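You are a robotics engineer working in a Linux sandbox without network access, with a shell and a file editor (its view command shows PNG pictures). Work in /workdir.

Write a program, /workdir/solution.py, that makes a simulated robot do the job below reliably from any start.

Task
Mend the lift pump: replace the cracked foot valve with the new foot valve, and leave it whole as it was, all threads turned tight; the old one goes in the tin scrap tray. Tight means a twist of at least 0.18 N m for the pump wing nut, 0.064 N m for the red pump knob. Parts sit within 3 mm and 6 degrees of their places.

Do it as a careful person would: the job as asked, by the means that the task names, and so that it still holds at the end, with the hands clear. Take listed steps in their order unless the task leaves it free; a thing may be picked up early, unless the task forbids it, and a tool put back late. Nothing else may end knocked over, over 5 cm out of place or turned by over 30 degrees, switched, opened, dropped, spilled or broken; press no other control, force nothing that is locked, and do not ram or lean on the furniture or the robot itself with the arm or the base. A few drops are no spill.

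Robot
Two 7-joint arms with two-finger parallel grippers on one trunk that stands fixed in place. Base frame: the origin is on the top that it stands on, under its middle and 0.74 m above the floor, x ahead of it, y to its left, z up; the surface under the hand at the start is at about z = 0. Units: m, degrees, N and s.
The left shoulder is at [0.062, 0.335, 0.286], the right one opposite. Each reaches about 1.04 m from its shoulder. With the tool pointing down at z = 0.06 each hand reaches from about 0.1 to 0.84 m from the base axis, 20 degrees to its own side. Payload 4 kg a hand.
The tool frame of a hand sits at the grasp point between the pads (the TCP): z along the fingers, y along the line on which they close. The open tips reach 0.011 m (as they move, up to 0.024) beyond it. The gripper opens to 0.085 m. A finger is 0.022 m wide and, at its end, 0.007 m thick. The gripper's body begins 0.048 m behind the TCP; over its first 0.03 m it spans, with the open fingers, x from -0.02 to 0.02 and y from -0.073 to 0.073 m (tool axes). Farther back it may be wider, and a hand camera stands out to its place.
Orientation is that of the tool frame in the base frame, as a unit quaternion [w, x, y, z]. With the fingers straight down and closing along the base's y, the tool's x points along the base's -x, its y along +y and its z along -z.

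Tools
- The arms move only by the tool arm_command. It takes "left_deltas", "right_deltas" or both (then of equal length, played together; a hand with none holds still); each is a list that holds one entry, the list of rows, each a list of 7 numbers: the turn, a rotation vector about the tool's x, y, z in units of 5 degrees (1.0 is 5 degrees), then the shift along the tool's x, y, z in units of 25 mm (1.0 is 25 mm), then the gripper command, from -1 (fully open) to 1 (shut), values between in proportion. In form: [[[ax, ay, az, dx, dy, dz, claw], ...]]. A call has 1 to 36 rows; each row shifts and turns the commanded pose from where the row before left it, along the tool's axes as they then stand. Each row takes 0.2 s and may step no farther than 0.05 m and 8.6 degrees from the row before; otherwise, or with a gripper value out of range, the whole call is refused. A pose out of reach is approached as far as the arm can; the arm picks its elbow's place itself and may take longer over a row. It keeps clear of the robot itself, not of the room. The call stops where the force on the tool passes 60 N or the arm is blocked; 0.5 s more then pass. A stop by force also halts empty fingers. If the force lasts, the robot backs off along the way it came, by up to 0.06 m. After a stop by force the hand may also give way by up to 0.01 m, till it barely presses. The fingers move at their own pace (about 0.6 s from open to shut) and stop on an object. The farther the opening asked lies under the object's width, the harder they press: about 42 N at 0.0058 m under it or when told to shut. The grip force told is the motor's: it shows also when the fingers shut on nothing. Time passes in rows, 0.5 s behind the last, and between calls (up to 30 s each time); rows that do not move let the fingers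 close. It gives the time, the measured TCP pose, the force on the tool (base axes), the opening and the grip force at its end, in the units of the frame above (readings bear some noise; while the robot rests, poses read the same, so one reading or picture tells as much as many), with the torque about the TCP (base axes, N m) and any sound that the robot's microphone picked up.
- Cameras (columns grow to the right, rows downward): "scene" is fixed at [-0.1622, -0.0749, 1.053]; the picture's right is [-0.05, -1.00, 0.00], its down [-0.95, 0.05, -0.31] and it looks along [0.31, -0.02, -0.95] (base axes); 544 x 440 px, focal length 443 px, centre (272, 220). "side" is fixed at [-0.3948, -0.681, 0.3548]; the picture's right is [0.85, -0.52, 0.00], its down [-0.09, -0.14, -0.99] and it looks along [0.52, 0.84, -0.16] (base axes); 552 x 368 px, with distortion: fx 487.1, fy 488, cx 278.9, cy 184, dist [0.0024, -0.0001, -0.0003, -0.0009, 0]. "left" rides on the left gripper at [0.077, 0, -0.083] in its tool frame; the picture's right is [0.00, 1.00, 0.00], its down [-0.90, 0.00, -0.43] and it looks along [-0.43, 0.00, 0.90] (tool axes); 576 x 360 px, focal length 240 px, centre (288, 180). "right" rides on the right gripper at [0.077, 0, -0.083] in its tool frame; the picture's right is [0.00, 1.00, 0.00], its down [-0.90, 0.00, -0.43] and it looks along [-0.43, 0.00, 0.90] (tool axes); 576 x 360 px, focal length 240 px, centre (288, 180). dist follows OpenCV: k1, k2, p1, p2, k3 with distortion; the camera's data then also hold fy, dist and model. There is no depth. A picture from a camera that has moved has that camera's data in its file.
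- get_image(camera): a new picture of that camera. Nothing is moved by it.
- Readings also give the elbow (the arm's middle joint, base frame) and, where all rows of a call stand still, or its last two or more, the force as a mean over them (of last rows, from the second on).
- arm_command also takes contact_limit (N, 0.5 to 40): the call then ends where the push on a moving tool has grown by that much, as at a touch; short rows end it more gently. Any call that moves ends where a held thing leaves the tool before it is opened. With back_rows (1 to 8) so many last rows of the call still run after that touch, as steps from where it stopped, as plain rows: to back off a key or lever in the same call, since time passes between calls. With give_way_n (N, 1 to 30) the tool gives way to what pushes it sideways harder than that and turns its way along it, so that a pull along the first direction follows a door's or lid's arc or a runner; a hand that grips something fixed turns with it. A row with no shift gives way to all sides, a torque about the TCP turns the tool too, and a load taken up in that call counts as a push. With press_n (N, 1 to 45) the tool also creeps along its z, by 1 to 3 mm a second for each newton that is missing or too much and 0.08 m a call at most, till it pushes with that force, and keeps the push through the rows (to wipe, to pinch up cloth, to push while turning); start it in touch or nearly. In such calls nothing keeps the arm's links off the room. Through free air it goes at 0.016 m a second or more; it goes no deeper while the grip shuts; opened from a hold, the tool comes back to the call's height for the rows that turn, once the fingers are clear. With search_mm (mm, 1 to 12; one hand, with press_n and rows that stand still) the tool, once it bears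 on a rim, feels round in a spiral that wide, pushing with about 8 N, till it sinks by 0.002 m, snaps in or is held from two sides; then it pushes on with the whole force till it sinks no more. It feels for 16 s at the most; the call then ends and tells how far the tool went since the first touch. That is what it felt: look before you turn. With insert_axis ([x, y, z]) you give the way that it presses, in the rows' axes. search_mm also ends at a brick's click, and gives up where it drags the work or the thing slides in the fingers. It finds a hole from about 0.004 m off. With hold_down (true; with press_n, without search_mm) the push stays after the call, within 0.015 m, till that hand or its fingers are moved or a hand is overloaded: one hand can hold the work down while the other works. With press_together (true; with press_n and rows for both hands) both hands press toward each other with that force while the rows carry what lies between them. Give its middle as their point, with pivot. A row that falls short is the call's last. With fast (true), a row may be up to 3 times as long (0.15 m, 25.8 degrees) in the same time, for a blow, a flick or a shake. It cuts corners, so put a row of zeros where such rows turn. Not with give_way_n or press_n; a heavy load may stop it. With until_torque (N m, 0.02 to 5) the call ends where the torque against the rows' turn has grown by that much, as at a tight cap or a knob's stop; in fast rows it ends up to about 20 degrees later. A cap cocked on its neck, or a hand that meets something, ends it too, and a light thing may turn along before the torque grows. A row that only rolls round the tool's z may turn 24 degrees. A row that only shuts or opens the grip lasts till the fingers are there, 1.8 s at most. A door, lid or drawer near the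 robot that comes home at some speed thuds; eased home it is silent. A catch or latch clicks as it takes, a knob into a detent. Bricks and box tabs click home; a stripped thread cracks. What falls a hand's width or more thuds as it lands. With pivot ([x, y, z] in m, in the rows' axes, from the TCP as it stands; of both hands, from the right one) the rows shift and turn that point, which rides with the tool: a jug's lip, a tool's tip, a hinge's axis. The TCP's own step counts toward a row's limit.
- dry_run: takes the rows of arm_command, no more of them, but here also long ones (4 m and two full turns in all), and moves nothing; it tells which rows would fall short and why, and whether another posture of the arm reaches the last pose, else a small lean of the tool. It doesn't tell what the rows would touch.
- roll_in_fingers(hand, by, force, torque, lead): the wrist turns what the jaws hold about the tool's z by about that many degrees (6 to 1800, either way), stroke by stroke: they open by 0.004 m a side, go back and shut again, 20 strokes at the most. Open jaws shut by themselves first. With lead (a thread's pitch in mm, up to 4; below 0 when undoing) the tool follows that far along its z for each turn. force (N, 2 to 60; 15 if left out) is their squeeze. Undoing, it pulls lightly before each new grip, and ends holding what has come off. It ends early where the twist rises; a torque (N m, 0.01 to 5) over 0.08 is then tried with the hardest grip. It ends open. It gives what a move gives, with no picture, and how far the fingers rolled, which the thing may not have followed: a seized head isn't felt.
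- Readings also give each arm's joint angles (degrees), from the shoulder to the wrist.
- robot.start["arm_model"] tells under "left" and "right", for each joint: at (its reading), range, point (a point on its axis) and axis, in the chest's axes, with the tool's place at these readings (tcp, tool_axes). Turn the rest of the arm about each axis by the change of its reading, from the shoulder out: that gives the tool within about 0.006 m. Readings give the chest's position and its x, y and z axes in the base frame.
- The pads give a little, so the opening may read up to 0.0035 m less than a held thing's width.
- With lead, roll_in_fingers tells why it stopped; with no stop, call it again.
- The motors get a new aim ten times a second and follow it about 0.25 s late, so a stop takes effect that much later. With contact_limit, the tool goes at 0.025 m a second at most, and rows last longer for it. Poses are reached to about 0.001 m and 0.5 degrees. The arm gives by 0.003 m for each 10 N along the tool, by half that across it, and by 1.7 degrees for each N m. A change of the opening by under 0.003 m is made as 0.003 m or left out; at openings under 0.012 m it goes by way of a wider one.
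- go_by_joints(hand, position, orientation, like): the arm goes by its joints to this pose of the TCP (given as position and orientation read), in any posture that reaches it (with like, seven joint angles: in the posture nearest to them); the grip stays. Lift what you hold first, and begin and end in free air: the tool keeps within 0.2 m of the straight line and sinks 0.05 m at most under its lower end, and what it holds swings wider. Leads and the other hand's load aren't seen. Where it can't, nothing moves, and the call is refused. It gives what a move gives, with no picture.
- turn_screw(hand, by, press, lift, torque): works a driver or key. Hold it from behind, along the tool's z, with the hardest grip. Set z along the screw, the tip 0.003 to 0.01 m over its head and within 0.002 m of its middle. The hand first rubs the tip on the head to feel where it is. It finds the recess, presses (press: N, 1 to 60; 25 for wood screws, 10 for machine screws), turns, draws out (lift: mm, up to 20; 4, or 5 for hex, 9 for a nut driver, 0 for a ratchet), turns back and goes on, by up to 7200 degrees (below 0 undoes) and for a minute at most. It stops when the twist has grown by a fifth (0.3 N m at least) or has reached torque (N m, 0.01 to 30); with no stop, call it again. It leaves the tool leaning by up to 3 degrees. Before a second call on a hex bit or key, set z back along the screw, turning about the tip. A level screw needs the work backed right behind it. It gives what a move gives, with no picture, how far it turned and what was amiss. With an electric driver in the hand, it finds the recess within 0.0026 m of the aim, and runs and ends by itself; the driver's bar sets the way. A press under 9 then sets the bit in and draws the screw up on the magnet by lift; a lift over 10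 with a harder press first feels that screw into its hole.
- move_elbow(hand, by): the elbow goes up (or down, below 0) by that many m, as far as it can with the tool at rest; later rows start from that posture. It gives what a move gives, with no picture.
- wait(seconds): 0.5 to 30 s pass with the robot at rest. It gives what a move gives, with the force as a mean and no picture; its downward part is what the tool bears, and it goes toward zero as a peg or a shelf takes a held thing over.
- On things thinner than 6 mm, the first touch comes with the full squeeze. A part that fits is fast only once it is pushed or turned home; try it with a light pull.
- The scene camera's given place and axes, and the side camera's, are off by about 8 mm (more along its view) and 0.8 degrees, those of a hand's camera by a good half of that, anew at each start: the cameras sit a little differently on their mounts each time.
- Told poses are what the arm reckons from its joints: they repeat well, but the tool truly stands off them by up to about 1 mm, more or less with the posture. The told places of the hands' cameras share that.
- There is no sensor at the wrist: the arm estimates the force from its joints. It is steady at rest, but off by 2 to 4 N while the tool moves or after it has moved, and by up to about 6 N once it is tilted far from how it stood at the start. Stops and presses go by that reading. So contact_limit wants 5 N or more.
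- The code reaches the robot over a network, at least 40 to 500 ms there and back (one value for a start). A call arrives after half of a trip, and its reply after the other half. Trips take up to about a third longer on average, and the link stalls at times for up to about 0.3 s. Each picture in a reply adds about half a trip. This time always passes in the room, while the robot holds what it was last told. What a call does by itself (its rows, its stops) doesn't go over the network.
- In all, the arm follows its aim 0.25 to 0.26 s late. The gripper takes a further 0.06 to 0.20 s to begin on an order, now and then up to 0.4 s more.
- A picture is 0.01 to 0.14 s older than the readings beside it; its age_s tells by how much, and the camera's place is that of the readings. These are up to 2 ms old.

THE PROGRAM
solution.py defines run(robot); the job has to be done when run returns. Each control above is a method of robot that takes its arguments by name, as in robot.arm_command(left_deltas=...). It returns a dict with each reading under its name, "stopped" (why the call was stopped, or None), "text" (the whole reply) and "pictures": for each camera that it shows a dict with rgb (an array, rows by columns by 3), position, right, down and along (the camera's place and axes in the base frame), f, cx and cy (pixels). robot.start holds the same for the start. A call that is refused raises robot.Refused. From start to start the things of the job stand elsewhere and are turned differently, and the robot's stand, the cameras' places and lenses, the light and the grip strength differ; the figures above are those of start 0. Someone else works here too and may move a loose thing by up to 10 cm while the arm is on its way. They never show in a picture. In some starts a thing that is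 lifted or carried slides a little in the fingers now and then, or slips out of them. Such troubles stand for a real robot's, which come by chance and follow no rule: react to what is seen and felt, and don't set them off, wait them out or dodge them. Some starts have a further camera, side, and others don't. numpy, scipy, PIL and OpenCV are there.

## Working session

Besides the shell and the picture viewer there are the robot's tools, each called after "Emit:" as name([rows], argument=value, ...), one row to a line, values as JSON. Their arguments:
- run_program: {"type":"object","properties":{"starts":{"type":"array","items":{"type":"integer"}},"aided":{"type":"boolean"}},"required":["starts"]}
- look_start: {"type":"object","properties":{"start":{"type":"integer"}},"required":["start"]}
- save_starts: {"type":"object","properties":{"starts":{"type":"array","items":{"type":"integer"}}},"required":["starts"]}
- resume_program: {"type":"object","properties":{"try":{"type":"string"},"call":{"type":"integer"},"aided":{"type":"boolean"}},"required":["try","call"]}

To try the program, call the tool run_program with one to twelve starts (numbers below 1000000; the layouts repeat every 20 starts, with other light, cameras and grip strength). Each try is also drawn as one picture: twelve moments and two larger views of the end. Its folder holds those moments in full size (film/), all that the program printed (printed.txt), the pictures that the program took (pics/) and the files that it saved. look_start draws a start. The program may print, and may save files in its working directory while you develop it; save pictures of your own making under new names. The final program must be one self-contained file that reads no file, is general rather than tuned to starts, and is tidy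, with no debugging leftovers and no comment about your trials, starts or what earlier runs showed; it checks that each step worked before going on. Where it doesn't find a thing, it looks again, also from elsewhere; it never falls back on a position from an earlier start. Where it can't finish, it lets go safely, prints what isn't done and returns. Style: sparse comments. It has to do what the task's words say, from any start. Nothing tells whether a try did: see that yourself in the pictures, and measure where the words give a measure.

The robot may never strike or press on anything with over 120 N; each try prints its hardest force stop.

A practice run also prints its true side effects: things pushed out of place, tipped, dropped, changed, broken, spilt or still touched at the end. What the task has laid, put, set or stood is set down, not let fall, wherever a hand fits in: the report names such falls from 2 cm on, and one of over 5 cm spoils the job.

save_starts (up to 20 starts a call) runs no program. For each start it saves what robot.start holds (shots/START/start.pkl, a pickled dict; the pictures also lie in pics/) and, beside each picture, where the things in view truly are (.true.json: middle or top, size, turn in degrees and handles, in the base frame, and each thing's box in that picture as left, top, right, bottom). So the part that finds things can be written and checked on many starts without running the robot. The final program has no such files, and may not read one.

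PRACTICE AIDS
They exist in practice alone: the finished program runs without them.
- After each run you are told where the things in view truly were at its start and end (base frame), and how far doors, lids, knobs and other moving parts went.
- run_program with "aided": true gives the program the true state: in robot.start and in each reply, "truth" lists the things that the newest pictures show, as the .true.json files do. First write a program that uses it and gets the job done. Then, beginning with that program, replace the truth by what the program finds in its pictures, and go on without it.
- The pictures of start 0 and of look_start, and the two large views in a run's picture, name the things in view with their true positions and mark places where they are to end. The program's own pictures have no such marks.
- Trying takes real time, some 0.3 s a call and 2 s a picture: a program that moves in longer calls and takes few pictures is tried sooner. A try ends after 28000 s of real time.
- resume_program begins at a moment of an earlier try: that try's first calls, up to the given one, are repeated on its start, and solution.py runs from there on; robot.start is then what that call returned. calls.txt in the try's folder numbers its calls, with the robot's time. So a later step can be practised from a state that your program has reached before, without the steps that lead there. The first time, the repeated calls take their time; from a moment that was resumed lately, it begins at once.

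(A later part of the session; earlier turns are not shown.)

View /workdir/v/a.png

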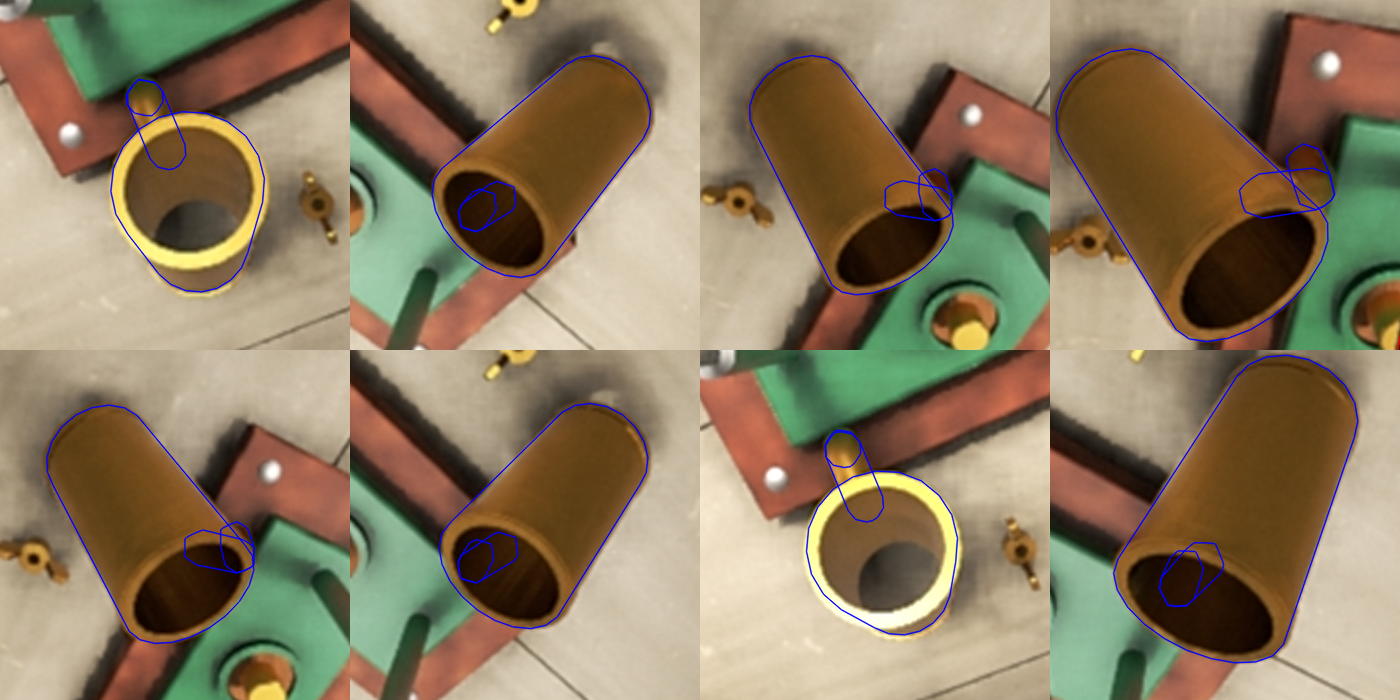

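```bash
cd /workdir && ls && wc -l src/*.py && cat src/e_job.py
```

```text
base.py
build.py
col.py
dbg.py
dims.pkl
dims.py
dv.py
e1.py
e2.py
e3.py
ed.py
ev.py
ev2.py
fv.py
geo.py
hook_phase.py
hook_shoot.py
hook_tight.py
hook_topple.py
hook_tray.py
knob.py
knob2.py
lay.py
lay2.py
lg.sh
lib0.py
mock.py
mock_prev.py
mockdev.py
mont.py
old
pics
runs
seq.py
sh.py
shotlib.py
shots
solution.py
src
start0
summ.py
t1.py
t10.py
t11.py
t12.py
t13.py
t14.py
t15.py
t16.py
t17.py
t18.py
t19.py
t2.py
t20.py
t21.py
t22.py
t23.py
t24.py
t25.py
t26.py
t27.py
t28.py
t29.py
t3.py
t30.py
t31.py
t32.py
t33.py
t34.py
t35.py
t36.py
t37.py
t38.py
t39.py
t4.py
t5.py
t6.py
t7.py
t8.py
t9.py
v
vis.py
  207 src/a_base.py
  262 src/b_parts.py
  264 src/c_eyes.py
  129 src/d_room.py
  653 src/e_job.py
  170 src/z_dev.py
 1685 total


CLEAR, SURE, LIKELY, FAINT = 0.7, 0.5, 0.28, 0.17
LOOKOUT = 0.32
# The shut fingertips go round a nut at this radius, so many degrees behind the wing that they push.
ORBIT, BEHIND = 0.0235, 38
# N on a wing. The last push bears 11 to 19 mm from the stud, which makes 0.28 to 0.5 N m.
SNUG, PUSH = 6, 26


class Handler:
    """Finds, picks up, carries and sets down the loose parts."""

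    def __init__(self, robot, stand, things):
        self.robot, self.stand, self.room = robot, stand, Room(stand, things)
        self.arms = [Arm(robot, 'right'), Arm(robot, 'left')]
        self.eyes, self.worker, self.active = Eyes(robot, self.room, self.arms), None, None

    def travel(self, arm, p, R, width=None):
        width = arm.width if width is None else width
        why = arm.follow(self.room.route(arm, p, R, width), rehearse=True)
        if why == SHORT:
            high = 0.36 + (arm.load.tips if arm.load else 0)
            arm.go(arm.within_reach(at(arm.aim, high), arm.aim_R))
            arm.swing(arm.within_reach(at(p, high), R), R)
            why = arm.follow(self.room.route(arm, p, R, width), rehearse=True)
        if why:
            raise Retry('the way was blocked: ' + why)
        arm.settle()

    def approach(self, arm, p, R, width):
        if apart(self.use(arm).aim, p) > 0.04 or np.linalg.norm(turn_of(arm.aim_R.T @ R)) > 60:
            self.travel(arm, p, R, width)
        else:
            arm.go(p, R, width)

    def withdraw(self, arm):
        if not arm.folded:
            self.travel(arm, *arm.ready)

    def use(self, arm):
        """Clears the table of the other arm, and has this one's camera calibrated."""
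        other = self.arms[arm is self.arms[0]]
        if not other.folded:
            self.withdraw(other)
            other.fold()
        if arm.folded:
            arm.unfold()
        self.active = arm
        if self.stand.seen and not arm.calibrated:
            arm.calibrated = True
            self.eyes.fit(self.stand, self.circle(arm, self.stand), LEVEL / 5, calibrate=True)
        return arm

    def views_from(self, arm, places, rolls):
        """Views from these places, or from as far above them as is safe; those that the arm can't get to are left out."""
        for p, roll in zip(places, rolls):
            self.use(arm)
            R, blocks = upright(bearing(p - arm.shoulder) + 180 + roll), self.room.blocks()
            p = arm.within_reach(p, R)
            p = p + UP * blocks.rise(p, R, [OPEN])
            if blocks.clearance(p, R, OPEN) > 0.01 and not arm.follow(self.room.route(arm, p, R, OPEN), rehearse=True):
                arm.settle()
                yield self.eyes.look(arm)

    @staticmethod
    def rolls(arm, roll):
        return (roll, 0, -roll) if arm.sign * arm.joints[6] > 0 else (-roll, 0, roll)

    def circle(self, arm, pump):
        """Three views of the pump from different sides, places and heights."""
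        top = max([(pump.points[:, 2]).max()] + [points[:, 2].max() for thing in self.room.known() for points in thing.bulk() if apart(thing.p, pump.p) < 0.1])
        places = [at(pump.p + pump.R[:, 0] * along, top + above) for along, above in ((0.05, 0.09), (0, 0.05), (-0.05, 0.09))]
        views = list(self.views_from(arm, places, self.rolls(arm, 100)))
        if len(views) < 3:
            views += self.views_from(arm, places[::-1], self.rolls(arm, 60))
        if len(views) < 2:
            raise Retry('the hand does not get over the pump')
        return views

    def nearest_arm(self, p):
        return min(self.arms, key=lambda arm: max(abs(apart(p, arm.shoulder) - 0.46), 0.17) + 0.01 * (arm is not self.active))

    def lookouts(self, near):
        """Views to search in: from above that place, from the scene camera, and from places all round."""
        centre = self.stand.p if self.stand.seen else np.array([0.3, 0, 0])
        ring = sorted([centre + 0.25 * heading(a) for a in range(0, 360, 60)], key=lambda p: apart(p, near))
        for place in [near] + [p for p in ring if p[0] > 0.05 and self.room.holds(p, 0.1)]:
            arm = self.nearest_arm(place)
            yield from self.views_from(arm, [at(place, LOOKOUT)] * 3, self.rolls(arm, 120) if place is near else (90, -90))
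            if place is near:
                self.withdraw(self.active)
                yield self.eyes.look()

    def hunt(self, part):
        """Looks for a part that is not where it was, and makes out how it stands or lies."""
        part.seen, decoys = False, []
        for view in self.lookouts(part.p):
            score, guess = self.eyes.search(part, [view], lambda spot: all(apart(spot, p) > 0.025 for p in decoys))
            score, guess = max((score, guess), self.eyes.best([part.at_home(self.stand)], [view]), key=lambda found: found[0])
            if score > LIKELY:
                if self.study(part, guess):
                    return
                decoys.append(guess.mark)
        raise Failed('the %s is nowhere to be seen' % part.name)

    def study(self, part, guess):
        middle, size = guess.p + guess.R @ centre_of(guess.points), np.linalg.norm(np.ptp(guess.points, axis=0))
        arm = self.nearest_arm(middle)
        views, inward = [], heading(bearing(self.stand.p - middle))
        for offset, roll in (((0, 0, 0.07), 110), ((0.07, 0, 0.1), 70), (0.09 * inward + 0.1 * UP, 110)):
            if len(views) < 2:
                views += self.views_from(arm, [middle + offset + UP * 0.6 * size] * 3, self.rolls(arm, roll))
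        if len(views) < 2:
            return False
        near = [self.eyes.search(part, views[k:] + views[:k], lambda spot: apart(spot, middle) < 0.04 + size / 2 + middle[2])[1] for k in (0, 1)]
        score, found = self.eyes.best([self.eyes.fit(g, views) for g in (guess, *near) if g], views)
        free, floor = self.eyes.fit(found, views, FREE), self.room.surface(middle) - 0.004 - 0.004 * part.tall
        for guesses, margin in (([free], 0.06 * found.stands), (self.eyes.leaning(free, views), 0.06)):
            askew_score, askew = self.eyes.best([g for g in guesses if g.lowest > floor], views)
            if askew and askew_score > score + margin:
                score, found = askew_score, askew
        if score > (LIKELY if apart(found.p, part.p) < 0.004 else SURE):
            part.pose, part.shapes, part.seen = found.pose, found.shapes, True
        return part.seen

    def examine(self, arm, part):
        """Checks from close above that the part is about where it is thought to be, and corrects its pose."""
        views = [self.eyes.look(arm)]
        guesses = [part.posed(part.p, spun(yaw) @ part.R) for yaw in ((0, 30, 60, 90, -30, -60) if isinstance(part, Nut) and part.stands else (0,))]
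        moves = LEVEL * (1, 1, 1, 1, 1, not (isinstance(part, Valve) and part.stands))
        score, found = self.eyes.best([self.eyes.fit(guess, views, moves) for guess in guesses[:1]], views)
        if score < CLEAR and len(guesses) > 1:
            score, found = self.eyes.best([self.eyes.fit(guess, views, moves) for guess in guesses], views)
        part.seen = score > (LIKELY if apart(found.p, part.p) < 0.004 else CLEAR)
        if part.seen:
            part.pose = found.pose
        return part.seen

    def confirm(self, arm, part):
        if not (part.seen and self.examine(arm, part)):
            self.hunt(part)

    def best(self, arms, poses, width, without=(), liked=None):
        """The most comfortable of these tool poses, with the arm for it."""
        blocks, ranked = self.room.blocks(without), []
        for arm in arms:
            for p, R, cost in poses:
                if arm.reaches(p, R) and arm.reaches(p + UP * 0.05, R):
                    free, roll = blocks.clearance(p, R, width), arm.roll(p, R)
                    if free > -0.005:
                        cost += (tilt(R @ DOWN) / 4 + 100 * max(0.035 - free, 0) + 3000 * max(0.003 - free, 0) + max(abs(roll) - 90, 0) / 20
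                                 + abs(roll - arm.joints[6]) / 300 + 5 * (arm is not (liked or self.worker)))
                        ranked.append((cost, len(ranked), arm, p, R))
        if not ranked:
            raise Failed('no hand gets there')
        return min(ranked)[2:]

    def take(self, part, liked=None):
        """Finds the part, grips it and lifts it clear; returns the arm that holds it."""
        for _ in range(5):
            before, unmoved = part.p, False
            if not part.seen:
                self.hunt(part)
                unmoved = np.linalg.norm(part.p - before) < 0.008
            around = [thing for thing in self.room.things if thing is part or apart(thing.p, part.p) < 0.01 and isinstance(thing, Part)]
            arm, p, R = self.best(self.arms, part.grasps(), part.opening, around, liked)
            self.travel(self.use(arm), self.above(part, p, R), R, part.opening)
            before, before_R = part.pose
            part.seen = self.examine(arm, part) or unmoved
            spin = part.R @ before_R.T
            if part.seen and apart(part.p, before) < 0.006 and np.linalg.norm(turn_of(spin)) < 8:
                self.grip(arm, part, part.p + spin @ (p - before), spin @ R)
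                if not self.pull(arm, 0.008):
                    self.release(arm, part.lowest)
                    part.stuck(self.stand)
                    raise Retry('the %s is stuck' % part.name)
                self.lift(arm)
                if part.tall and not part.stood:
                    self.check_grip(arm)
                return arm
        part.seen = False
        raise Retry('the %s is never where it seemed' % part.name)

    def above(self, part, p, R):
        """Where the guarded descent to a grip begins: for a fallen part, above all that the hand might brush."""
        return p + UP * max(part.hover, 0 if part.stands else self.room.blocks().rise(p, R, [part.opening]))

    def grip(self, arm, part, p, R):
        self.approach(arm, self.above(part, p, R), R, part.opening)
        touched = arm.go(p, contact_limit=8) and arm.p[2] > p[2] + 0.003
        if not touched:
            arm.go(width=0)
        least, most = (part.width - 0.004, part.width) if part.stands else (0.008, np.ptp(part.points @ part.R.T @ R[:, 1]))
        if touched or not least < arm.gap < most + 0.004:
            part.seen, part.missed = False, part.missed + [(p, R)]
            raise Retry('the fingers missed the ' + part.name)
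        part.missed = []
        part.held, part.stood, arm.load = (R.T @ (part.p - at(p, arm.p[2])), R.T @ part.R), part.stands, part

    def pull(self, arm, by):
        """Whether the held part comes up under a light pull."""
        z = arm.p[2]
        arm.go(at(arm.aim, z + by))
        if arm.p[2] > z + by / 2:
            return True
        arm.go(at(arm.aim, z))
        return False

    def lift(self, arm):
        if isinstance(arm.load, Plunger) and arm.load.stands:
            arm.load.slide(Plunger.HANGING)
        why = arm.go(arm.aim + UP * max(self.room.blocks().rise(arm.aim, arm.aim_R, [arm.gap], arm.load), 0.025), step=0.02)
        if why:
            raise Retry('the %s did not come up: %s' % (arm.load.name, why))
        arm.settle()

    def check_grip(self, arm):
        """Corrects how the part sits in the fingers. Its depth along the line of sight can't be told, and is kept."""
        part, view = arm.load, self.eyes.look(arm)
        pads = arm.p + arm.R[:, 2] * (TIP - 0.007)
        across = np.cross(arm.R[:, 1], pads - view.frame()[0])
        moves = np.array([[*across * 0.002 / np.linalg.norm(across), 0, 0, 0], [0, 0, 0, *arm.R[:, 1] * part.play[0]], [0, 0, 0, *part.R[:, 2] * part.play[1]]])
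        score, found = self.eyes.best([self.eyes.fit(part, [view], moves, pads)], [view])
        if score < CLEAR and part.tall:
            swung = self.eyes.best([part.swung(pads, arm.R[:, 1] * by) for by in range(-96, 97, 8)], [view])[1]
            score, found = self.eyes.best([found, self.eyes.fit(swung, [view], moves, pads)], [view])
        if score > SURE:
            part.pose, part.shapes, part.held = found.pose, found.shapes, (arm.R.T @ (found.p - arm.p), arm.R.T @ found.R)
        return view

    def carry(self, arm, poses, above, without=()):
        """Carries the held part to above the handiest of these poses (each with a cost), and returns that pose."""
        part = arm.load
        _, p, R = self.best([arm], [(*part.tool_for(p, R), cost) for p, R, cost in poses], part.opening, without)
        self.travel(arm, p + UP * above, R)
        return part.pose_in(p, R)

    def lower(self, arm, p, R, start, limit=6):
        """Brings the held part down to this pose until it touches; returns how far it stays above it."""
        tool, tool_R = arm.load.tool_for(p, R)
        arm.go(tool + UP * start, tool_R, step=0.02)
        arm.go(tool - UP * 0.005, contact_limit=limit)
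        return arm.p[2] - tool[2]

    def release(self, arm, floor):
        """Lets go of a part that bears on that height, and rises clear of it."""
        part, arm.load = arm.load, None
        part.pose, part.held, part.seen = (at(part.p, floor), spun(part.yaw)), None, part.stood and tilt(part.R) < 15
        arm.go(width=max(part.opening, min(arm.gap + 0.018, OPEN)))
        arm.go(arm.aim + UP * part.hover)
        arm.settle()

    def resting(self, part, spot, R):
        return spot - UP * (part.points @ R[2]).min(), R

    def park(self, arm, taker=None):
        """Stands the held part on a free piece of the table for the next grip, or lays it there if this grip can't right it."""
        part, taker = arm.load, taker or self.worker
        spot, needed = self.room.free_spot(part, [arm, taker]), part.lean_needed(arm.R)
        by_foot = part.tall and np.linalg.norm(arm.p - part.p) < 0.04
        awkward = by_foot or needed > STEEPEST + 30 and apart(part.p, spot) > 0.05
        lean = 0 if awkward and tilt(part.R) < 140 else np.clip(needed, -35, STEEPEST)
        if lean > 35:
            return self.stand_up(arm, lean)
        easy = [yaw for yaw in range(0, 360, 15) if abs(taker.roll(spot, upright(yaw))) < 125]
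        ways = [part.posed(*self.resting(part, spot, upright(yaw, lean) @ part.held[1])) for yaw in range(0, 360, 15)]
< truncated lines 358-438 >
...yes.fit(pump, views, calibrate=True, stages=(120, 260))], views)
        if score < 0.65:
            raise Retry('the pump is not clearly seen')
        self.eyes.fit(pump, [scene], 0 * LEVEL, calibrate=True)
        self.stand.pose, self.stand.seen, self.worker.calibrated = pump.pose, True, True
        for part in (*fitted, self.old):
            home = part.at_home(self.stand)
            part.pose, part.shapes, part.seen = home.pose, home.shapes, True
        for part in (self.barrel, self.plunger):
            part.grips = {yaw: cost + 6 * (abs(self.worker.roll(pump.p, upright(pump.yaw + yaw))) > 145) for yaw, cost in type(part).grips.items()}
        for nut in self.nuts:
            nut.R = self.eyes.best([nut.posed(nut.p, nut.R @ spun(yaw)) for yaw in range(-90, 90, 10)], views)[1].R
        for thing in (self.leaflet, self.new):
            standing = thing.posed(*thing.pose)
            standing.rests = [(0, 0)]
            found = self.first_sight([scene, *views], lambda view: self.eyes.search(standing, [view]), LIKELY)
            thing.pose, thing.seen = (found or self.stand).pose, bool(found)
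        if not self.new.seen:
            self.hunt(self.new)
        self.find_tray([scene, *views])

    def find_tray(self, views=()):
        near, self.tray.seen = self.tray.p if self.tray.seen else self.stand.p, False
        for view in chain(views, self.lookouts(near)):
            score, rough = self.eyes.tray(view, self.stand.p, 0.45)
            if score > FAINT:
                inward = heading(bearing(self.stand.p - rough[0]))
                places = [at(rough[0] + inward * by, 0.18) for by in (0, 0, 0.05, 0.05, 0.05, 0.1)]
                close = islice(self.views_from(self.active, places, (0, 70, -70, 110, 0, -110)), 2)
                pose = self.first_sight(close, lambda view: self.eyes.tray(view, rough[0], 0.04), LIKELY)
                if pose:
                    self.tray.pose, self.tray.seen = pose, True
                    return
        raise Failed('the scrap tray is nowhere to be seen')

    def facing(self, nut):
        """The handier of the two tool headings along the line of the studs."""
        return min((self.stand.yaw, self.stand.yaw + 180), key=lambda yaw: abs(self.worker.roll(self.home(nut), upright(yaw))))

    def look_at(self, nut):
        """Makes sure that the nut is on its stud, and sees how its wings stand."""
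        arm = self.worker
        arm.go(nut.p + UP * (nut.tips + TIP + 0.03), upright(self.facing(nut) - 45), nut.opening)
        arm.settle()
        self.confirm(arm, nut)
        if apart(nut.p, self.home(nut)) > 0.004 or nut.p[2] < COVER_Z - 0.01:
            nut.undone = None
            raise Retry('the %s is not on its stud' % nut.name)
        nut.pose = at((nut.p + self.home(nut)) / 2, COVER_Z + PITCH * nut.undone / 360), spun(nut.yaw)

    def reach_in(self, nut, p, R):
        arm = self.worker
        self.approach(arm, at(p, 0.215), R, 0.0)
        arm.go(p + UP * 0.016)
        if arm.go(p, contact_limit=8) and arm.p[2] > p[2] + 0.003:
            arm.go(at(p, 0.21))
            self.look_at(nut)
            raise Retry('the fingers landed on a wing')

    def finger(self, nut, sense):
        """Sets the shut fingertips down between the wings. Returns their stop for each further turn of the nut."""
        stud, wings, undone = self.home(nut), nut.yaw + 180, nut.undone
        R = turn(12 * heading(bearing(stud - self.stand.p) + 90)) @ upright(self.facing(nut))

        def stop(by):
            tips = stud + ORBIT * heading(wings + by - BEHIND * sense) + UP * (0.009 + PITCH * np.clip(undone + by, 0, THREAD) / 360)
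            return tips - TIP * R[:, 2], R, 0.0

        self.reach_in(nut, stop((BEHIND - 90) * sense)[0], R)
        return stop

    def turned_by(self, nut, by):
        nut.undone = np.clip(nut.undone + by, 0, THREAD)
        nut.pose = self.home(nut) + UP * PITCH * nut.undone / 360, spun(nut.yaw + by)

    def unscrew(self, nut):
        """Spins the nut almost off with the fingertips; the last part turn is made with its hub in the grip."""
        arm, yaw = self.use(self.worker), self.facing(nut)
        for _ in range(14):
            by = max(THREAD - 20 - nut.undone, 200)
            by -= (nut.yaw + by - yaw + 45) % 180
            stop = self.finger(nut, 1)
            run = np.linspace(BEHIND - 90, by, int(by / 22) + 4)[1:]
            arm.follow([stop(a) for a in run])
            self.turned_by(nut, max(run[arm.rows_done - 1], 0))
            arm.go(arm.aim + UP * 0.025)
            self.look_at(nut)
            wings = wrap(nut.yaw - yaw, 180)
            if -62 < wings < 0:
                self.grip(arm, nut, nut.p + UP * (nut.tips + TIP), upright(yaw + wings))
                arm.go(R=upright(yaw + 42))
                if self.pull(arm, 0.004):
                    nut.undone = None
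                    self.lift(arm)
                    return arm
                self.release(arm, nut.p[2])
        raise Failed('the %s does not come off' % nut.name)

    def take_off(self, part):
        self.park(self.unscrew(part) if getattr(part, 'undone', None) is not None else self.take(part))

    def scrap(self):
        old, tray = self.old, self.tray
        tools = [upright(yaw, lean) for yaw in range(0, 360, 15) for lean in (0, 10, -10, 20, -20)]
        if not old.seen:
            self.hunt(old)
        if not tray.seen or tray.holds(old):
            self.find_tray()
        if tray.holds(old):
            return
        carrier = self.best(self.arms, [(at(tray.p, 0.012) - TIP * R[:, 2], R, 0) for R in tools], old.opening, [tray])[0]
        arm = self.take(old, carrier)
        if arm is not carrier:
            self.park(arm, carrier)
            arm = self.take(old, carrier)
        for _ in range(3):
            p, R = self.carry(arm, [(*self.resting(old, at(tray.p, TRAY_FLOOR), R @ old.held[1]), 0) for R in tools], 0.1, [tray])
            score, pose = self.eyes.tray(self.check_grip(arm), tray.p, 0.13)
            if score < LIKELY:
                break
            tray.pose = pose
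            if apart(tray.p, p) < 0.02:
                if self.lower(arm, at(tray.p, p[2]), R, 0.04) < 0.009:
                    self.release(arm, TRAY_FLOOR)
                    views = [self.eyes.look(arm)]
                    old.seen = self.eyes.best([self.eyes.fit(old, views)], views)[0] > LIKELY
                    if old.seen:
                        return
                break
        tray.seen = False
        raise Retry('the cracked valve is not in the tray')

    def insert(self, arm, p, R, start, slack=0.0015):
        """Lowers the held part into its place, and feels for that if it catches on a rim."""
        if self.lower(arm, p, R, start) < slack:
            return True
        for search in [{}] * arm.load.tall + [{'search_mm': 4}]:
            felt = arm.follow([(arm.aim, arm.aim_R, arm.width)] * 3, press_n=8, **search) or ''
            if 'it sank' in felt or arm.load.p[2] < p[2] + slack:
                return True
        return False

    def seat(self, part):
        """Puts the new valve or the barrel on the pump's plate."""
        arm, home = self.fetch(part), self.home(part)
        if part is self.new:
            turns, above = [spun(self.stand.yaw + yaw - arm.yaw + part.yaw) for yaw in range(45, 360, 90)], 0.014
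        else:
            turns, above = [self.stand.R], 0.032
        p, R = self.carry(arm, [(home, R, 0) for R in turns], above + 0.012, [self.new])
        self.check_grip(arm)
        if not self.insert(arm, p, R, above) or part.p[2] > SEAT_Z + 0.007:
            part.stood = False
            raise Retry('the %s does not go home' % part.name)
        self.release(arm, SEAT_Z)
        self.confirm(arm, part)
        if np.linalg.norm(part.p - home) > 0.003 or not part.stands or (part is self.barrel and abs(wrap(part.yaw - self.stand.yaw)) > 3.5):
            part.seen = False
            raise Retry('the %s is not in its place' % part.name)

    def cover_is_down(self, arm):
        p, views = at(self.stand.p, self.plunger.p[2]), [self.eyes.look(arm)]
        states = [self.plunger.posed(p, self.stand.R).slide(COVER_Z + high - p[2], slant) for high, slant in ((0, 0), (0.018, 0), (0.009, 9), (0.009, -9))]
        score, found = self.eyes.best(states, views)
        return score > SURE and found is states[0]

    def press_cover(self, nut):
        """Presses on the cover on both sides of this nut's stud, where it may be cocked; returns whether it lies home there."""
        arm, p = self.use(self.worker), self.home(nut) + UP * TIP
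        self.travel(arm, p + UP * 0.03, upright(self.facing(nut)), 0.02)
        for limit in (10, 20, 35):
            arm.go(p - UP * 0.006, contact_limit=limit)
            down = arm.p[2] < p[2] + 0.002
            if down:
                break
        arm.go(p + UP * 0.03)
        return down

    def close(self):
        """Leads the piston into the barrel and the cover over the studs."""
        plunger, home = self.plunger, self.home(self.plunger)
        arm = self.fetch(plunger)
        _, R = self.carry(arm, [(home, self.stand.R, 0), (home, self.stand.R @ spun(180), 30)], 0.088, [self.barrel, self.new])
        self.check_grip(arm)
        for nudge in (0, 0, 1.2, -1.2, 2.4, -2.4):
            if not self.insert(arm, at(home, 0.085), R @ spun(nudge), max(plunger.p[2] - 0.095, 0.03), 0.003) or plunger.p[2] > 0.115:
                break
            if plunger.p[2] > 0.088:
                self.lower(arm, at(home, 0.085), R @ spun(nudge), plunger.p[2] - 0.085, 10)
            if self.cover_is_down(arm):
                if self.lower(arm, home, plunger.R, 0.014, 10) > 0.008:
                    break
                plunger.slide(Plunger.FITTED)
                self.release(arm, PISTON_Z)
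                self.confirm(arm, plunger)
                square = apart(plunger.p, home) < 0.003 and abs(wrap(plunger.yaw - self.stand.yaw, 180)) < 3
                if square and all(self.press_cover(nut) for nut in self.nuts):
                    return
                break
            arm.go(arm.aim + UP * (0.116 - plunger.p[2]), step=0.02)
            self.check_grip(arm)
        raise Retry('the cover does not go home')

    def start_thread(self, nut):
        arm, yaw, p = self.fetch(nut), self.facing(nut), self.home(nut) + UP * PITCH * THREAD / 360
        R = spun(yaw + 28 - arm.yaw + nut.yaw)
        self.travel(arm, *nut.tool_for(p + UP * 0.024, R))
        for _ in range(2):
            self.check_grip(arm)
            if self.insert(arm, p, R, 0.01, 0.001):
                tool, tool_R = nut.tool_for(nut.p - UP * 0.0005, spun(-70) @ nut.R)
                arm.go(arm.aim + tool - arm.p, tool_R)
                if not self.pull(arm, 0.004):
                    nut.undone = THREAD - 70
                    self.release(arm, p[2])
                    return self.look_at(nut)
            arm.go(arm.aim + UP * 0.02)
            arm.go(R=nut.tool_for(p, R)[1])
        raise Retry('the %s does not take the thread' % nut.name)

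    def spin_down(self, nut):
        """Spins the nut down with the fingertips; returns whether it came to bear."""
        arm, seat, stop = self.worker, -nut.undone, self.finger(nut, -1)
        by, push = 90 - BEHIND, 0
        while push < SNUG and by > seat - 400:
            run = np.arange(by, seat + 100, -22.5)[1:]
            if len(run):
                arm.follow([stop(a) for a in run], contact_limit=14)
                by = run[arm.rows_done - 1]
            else:
                by -= 20
                arm.follow([stop(by)] * 2, lag=0.035)
            push = heading(nut.yaw + by - 90) @ arm.force
        arm.follow([stop(by + 20), stop(by + 45), (stop(by + 45)[0] + UP * 0.025, arm.aim_R, 0.0)])
        self.turned_by(nut, by + 10)
        self.look_at(nut)
        return push >= SNUG

    def push_wing(self, nut):
        """Pushes square on the outer half of a wing; returns whether it bore the whole push without turning away."""
        arm, facing, outward = self.worker, self.facing(nut), bearing(self.home(nut) - self.stand.p)
        wing = outward - 30 + wrap(nut.yaw - 18 - outward + 30, 180)
        ahead, R = heading(wing - 90), upright(facing + wrap(wing - facing, 90))
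        start = self.home(nut) + 0.022 * heading(wing) - 0.025 * ahead + UP * (0.009 + TIP)
        self.reach_in(nut, start, R)
        push = way = 0
        while push < PUSH and way < 0.021 and ahead @ (arm.aim - start) < 0.05:
            if arm.follow([(arm.aim + ahead * np.clip((PUSH + 3 - push) / 3000, 0.0015, 0.005), R, 0.0)] * 2, lag=0.035):
                break
            push, way = -ahead @ arm.force, ahead @ (arm.p - start)
        back = arm.p - 0.003 * ahead
        arm.follow([(back, R, 0.0), (back, R, 0.0), (back + UP * 0.025, R, 0.0)], step=0.02)
        self.turned_by(nut, -18)
        self.look_at(nut)
        return push >= PUSH and way < 0.021

    def fasten(self, nut):
        if nut.undone is None:
            self.start_thread(nut)
        self.use(self.worker)
        for _ in range(4):
            if not self.spin_down(nut):
                break
            if self.push_wing(nut):
                if nut.undone < 200:
                    return
                break
        self.take_off(nut)
        raise Retry('the %s did not come tight on the cover' % nut.name)

    def attempt(self, step, *args):
        for tried in range(8):
            try:
                if tried:
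                    self.recover()
                return step(*args)
            except (Retry, self.robot.Refused) as why:
                print('Trying again:', why)
        raise Failed('it went wrong too often')

    def give_up(self):
        for step, *args in [(self.recover,)] * 2 + [(self.withdraw, arm) for arm in self.arms]:
            try:
                step(*args)
            except (Failed, self.robot.Refused) as why:
                print('While letting go:', why)

    def run(self):
        steps = [('find the pump, the new valve and the tray', self.survey),
                 *[('take off the ' + part.name, self.take_off, part) for part in (*self.nuts, self.plunger, self.barrel)],
                 ('put the cracked valve in the tray', self.scrap),
                 *[('put in the ' + part.name, self.seat, part) for part in (self.new, self.barrel)],
                 ('put on the plunger and cover', self.close),
                 *[('tighten the ' + nut.name, self.fasten, nut) for nut in self.nuts],
                 ('take the hand away', lambda: self.withdraw(self.active))]
        for k, (_, *step) in enumerate(steps):
            try:
                self.attempt(*step)
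            except Failed as why:
                print('Stopped, as %s. Not done: %s.' % (why, '; '.join(name for name, *_ in steps[k:])))
                return self.give_up()
        print('The pump is mended.')


def run(robot):
    Job(robot).run()
```

```bash
cd /workdir && sed -n 245,345p src/e_job.py
```

```text
    def release(self, arm, floor):
        """Lets go of a part that bears on that height, and rises clear of it."""
        part, arm.load = arm.load, None
        part.pose, part.held, part.seen = (at(part.p, floor), spun(part.yaw)), None, part.stood and tilt(part.R) < 15
        arm.go(width=max(part.opening, min(arm.gap + 0.018, OPEN)))
        arm.go(arm.aim + UP * part.hover)
        arm.settle()

    def resting(self, part, spot, R):
        return spot - UP * (part.points @ R[2]).min(), R

    def park(self, arm, taker=None):
        """Stands the held part on a free piece of the table for the next grip, or lays it there if this grip can't right it."""
        part, taker = arm.load, taker or self.worker
        spot, needed = self.room.free_spot(part, [arm, taker]), part.lean_needed(arm.R)
        by_foot = part.tall and np.linalg.norm(arm.p - part.p) < 0.04
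        awkward = by_foot or needed > STEEPEST + 30 and apart(part.p, spot) > 0.05
        lean = 0 if awkward and tilt(part.R) < 140 else np.clip(needed, -35, STEEPEST)
        if lean > 35:
            return self.stand_up(arm, lean)
        easy = [yaw for yaw in range(0, 360, 15) if abs(taker.roll(spot, upright(yaw))) < 125]
        ways = [part.posed(*self.resting(part, spot, upright(yaw, lean) @ part.held[1])) for yaw in range(0, 360, 15)]
        p, R = self.carry(arm, [(*way.pose, 0 if any(map(way.handy, easy)) else 5) for way in ways], 0.03)
        self.check_grip(arm)
        self.lower(arm, p, R, 0.028)
        self.release(arm, 0)
        self.confirm(arm, part)

    def stand_up(self, arm, lean):
        """Sets down a part that was gripped lying, with the hand turned out almost level."""
        part = arm.load
        spot, tool_R = self.room.far_spot(arm, lean)
        p, R = self.resting(part, spot, tool_R @ part.held[1])
        tool, tool_R = part.tool_for(p, R)
        start = at(tool - WRIST * tool_R[:, 2], 0.3 + part.waist / 2), upright(yaw_lean(tool_R @ DOWN)[0])
        self.travel(arm, *start)
        arm.swing(tool + UP * 0.18, tool_R)
        try:
            if isinstance(part, Plunger):
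                part.slide(Plunger.HANGING)
            arm.go(tool + UP * 0.04)
            self.check_grip(arm)
            self.lower(arm, p, R, 0.025)
            self.release(arm, 0)
        finally:
            arm.go(tool + UP * 0.18, tool_R)
            arm.swing(*start)
        self.hunt(part)

    def fetch(self, part):
        """Has the working arm hold the part straight, by way of the table if it can't at once."""
        for _ in range(10):
            arm = self.take(part)
            if arm is self.worker and part.stood and part.handy(arm.yaw) and tilt(arm.aim_R @ DOWN) < 5.5:
                return arm
            self.park(arm)
        raise Failed('the %s cannot be gripped straight' % part.name)

    def recover(self):
        """After a mishap: sets down what is held, or lets go, and lets things come to rest."""
        arm = self.active
        if arm and arm.load:
            self.lift(arm)
            self.park(arm)
        elif arm:
            arm.go(width=min(arm.gap + 0.012, OPEN))
            arm.go(arm.aim + UP * self.room.blocks().rise(arm.aim, arm.aim_R, [arm.gap]))
            arm.note(self.robot.wait(seconds=1.5))


class Job(Handler):
    def __init__(self, robot):
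        self.tray, self.leaflet, self.plunger, self.barrel = Tray(), Leaflet(), Plunger(), Barrel()
        self.nuts = [Nut('first wing nut', STUD), Nut('second wing nut', -STUD)]
        self.old, self.new = Valve('cracked valve', BLACK), Valve('new valve', BRASS)
        super().__init__(robot, Stand(), [self.tray, self.leaflet, self.plunger, self.barrel, *self.nuts, self.old, self.new])

    def home(self, part):
        return part.at_home(self.stand).p

    def first_sight(self, views, search, least):
        for view in views:
            score, found = search(view)
            if score > least:
                return found
        return None

    def survey(self):
        for arm in self.arms:
            self.withdraw(arm)
        self.stand.pose, self.stand.seen = (np.zeros(3), np.eye(3)), False
        fitted = [self.plunger, self.barrel, *self.nuts]
        pump = Thing('pump', [shape for part in fitted for shape in part.at_home(self.stand).placed()] + self.stand.shapes)
        scene = self.eyes.look()
        rough = (self.first_sight([scene], lambda view: self.eyes.search(pump, [view]), SURE)
                 or self.first_sight(self.lookouts(np.array([0.3, 0, 0])), lambda view: self.eyes.search(pump, [view]), SURE))
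        if not rough:
            raise Failed('the pump is nowhere to be seen')
        self.worker = min(self.arms, key=lambda arm: abs(apart(rough.p, arm.shoulder) - 0.45) - 0.03 * arm.sign)
        views = self.circle(self.use(self.worker), rough)
```

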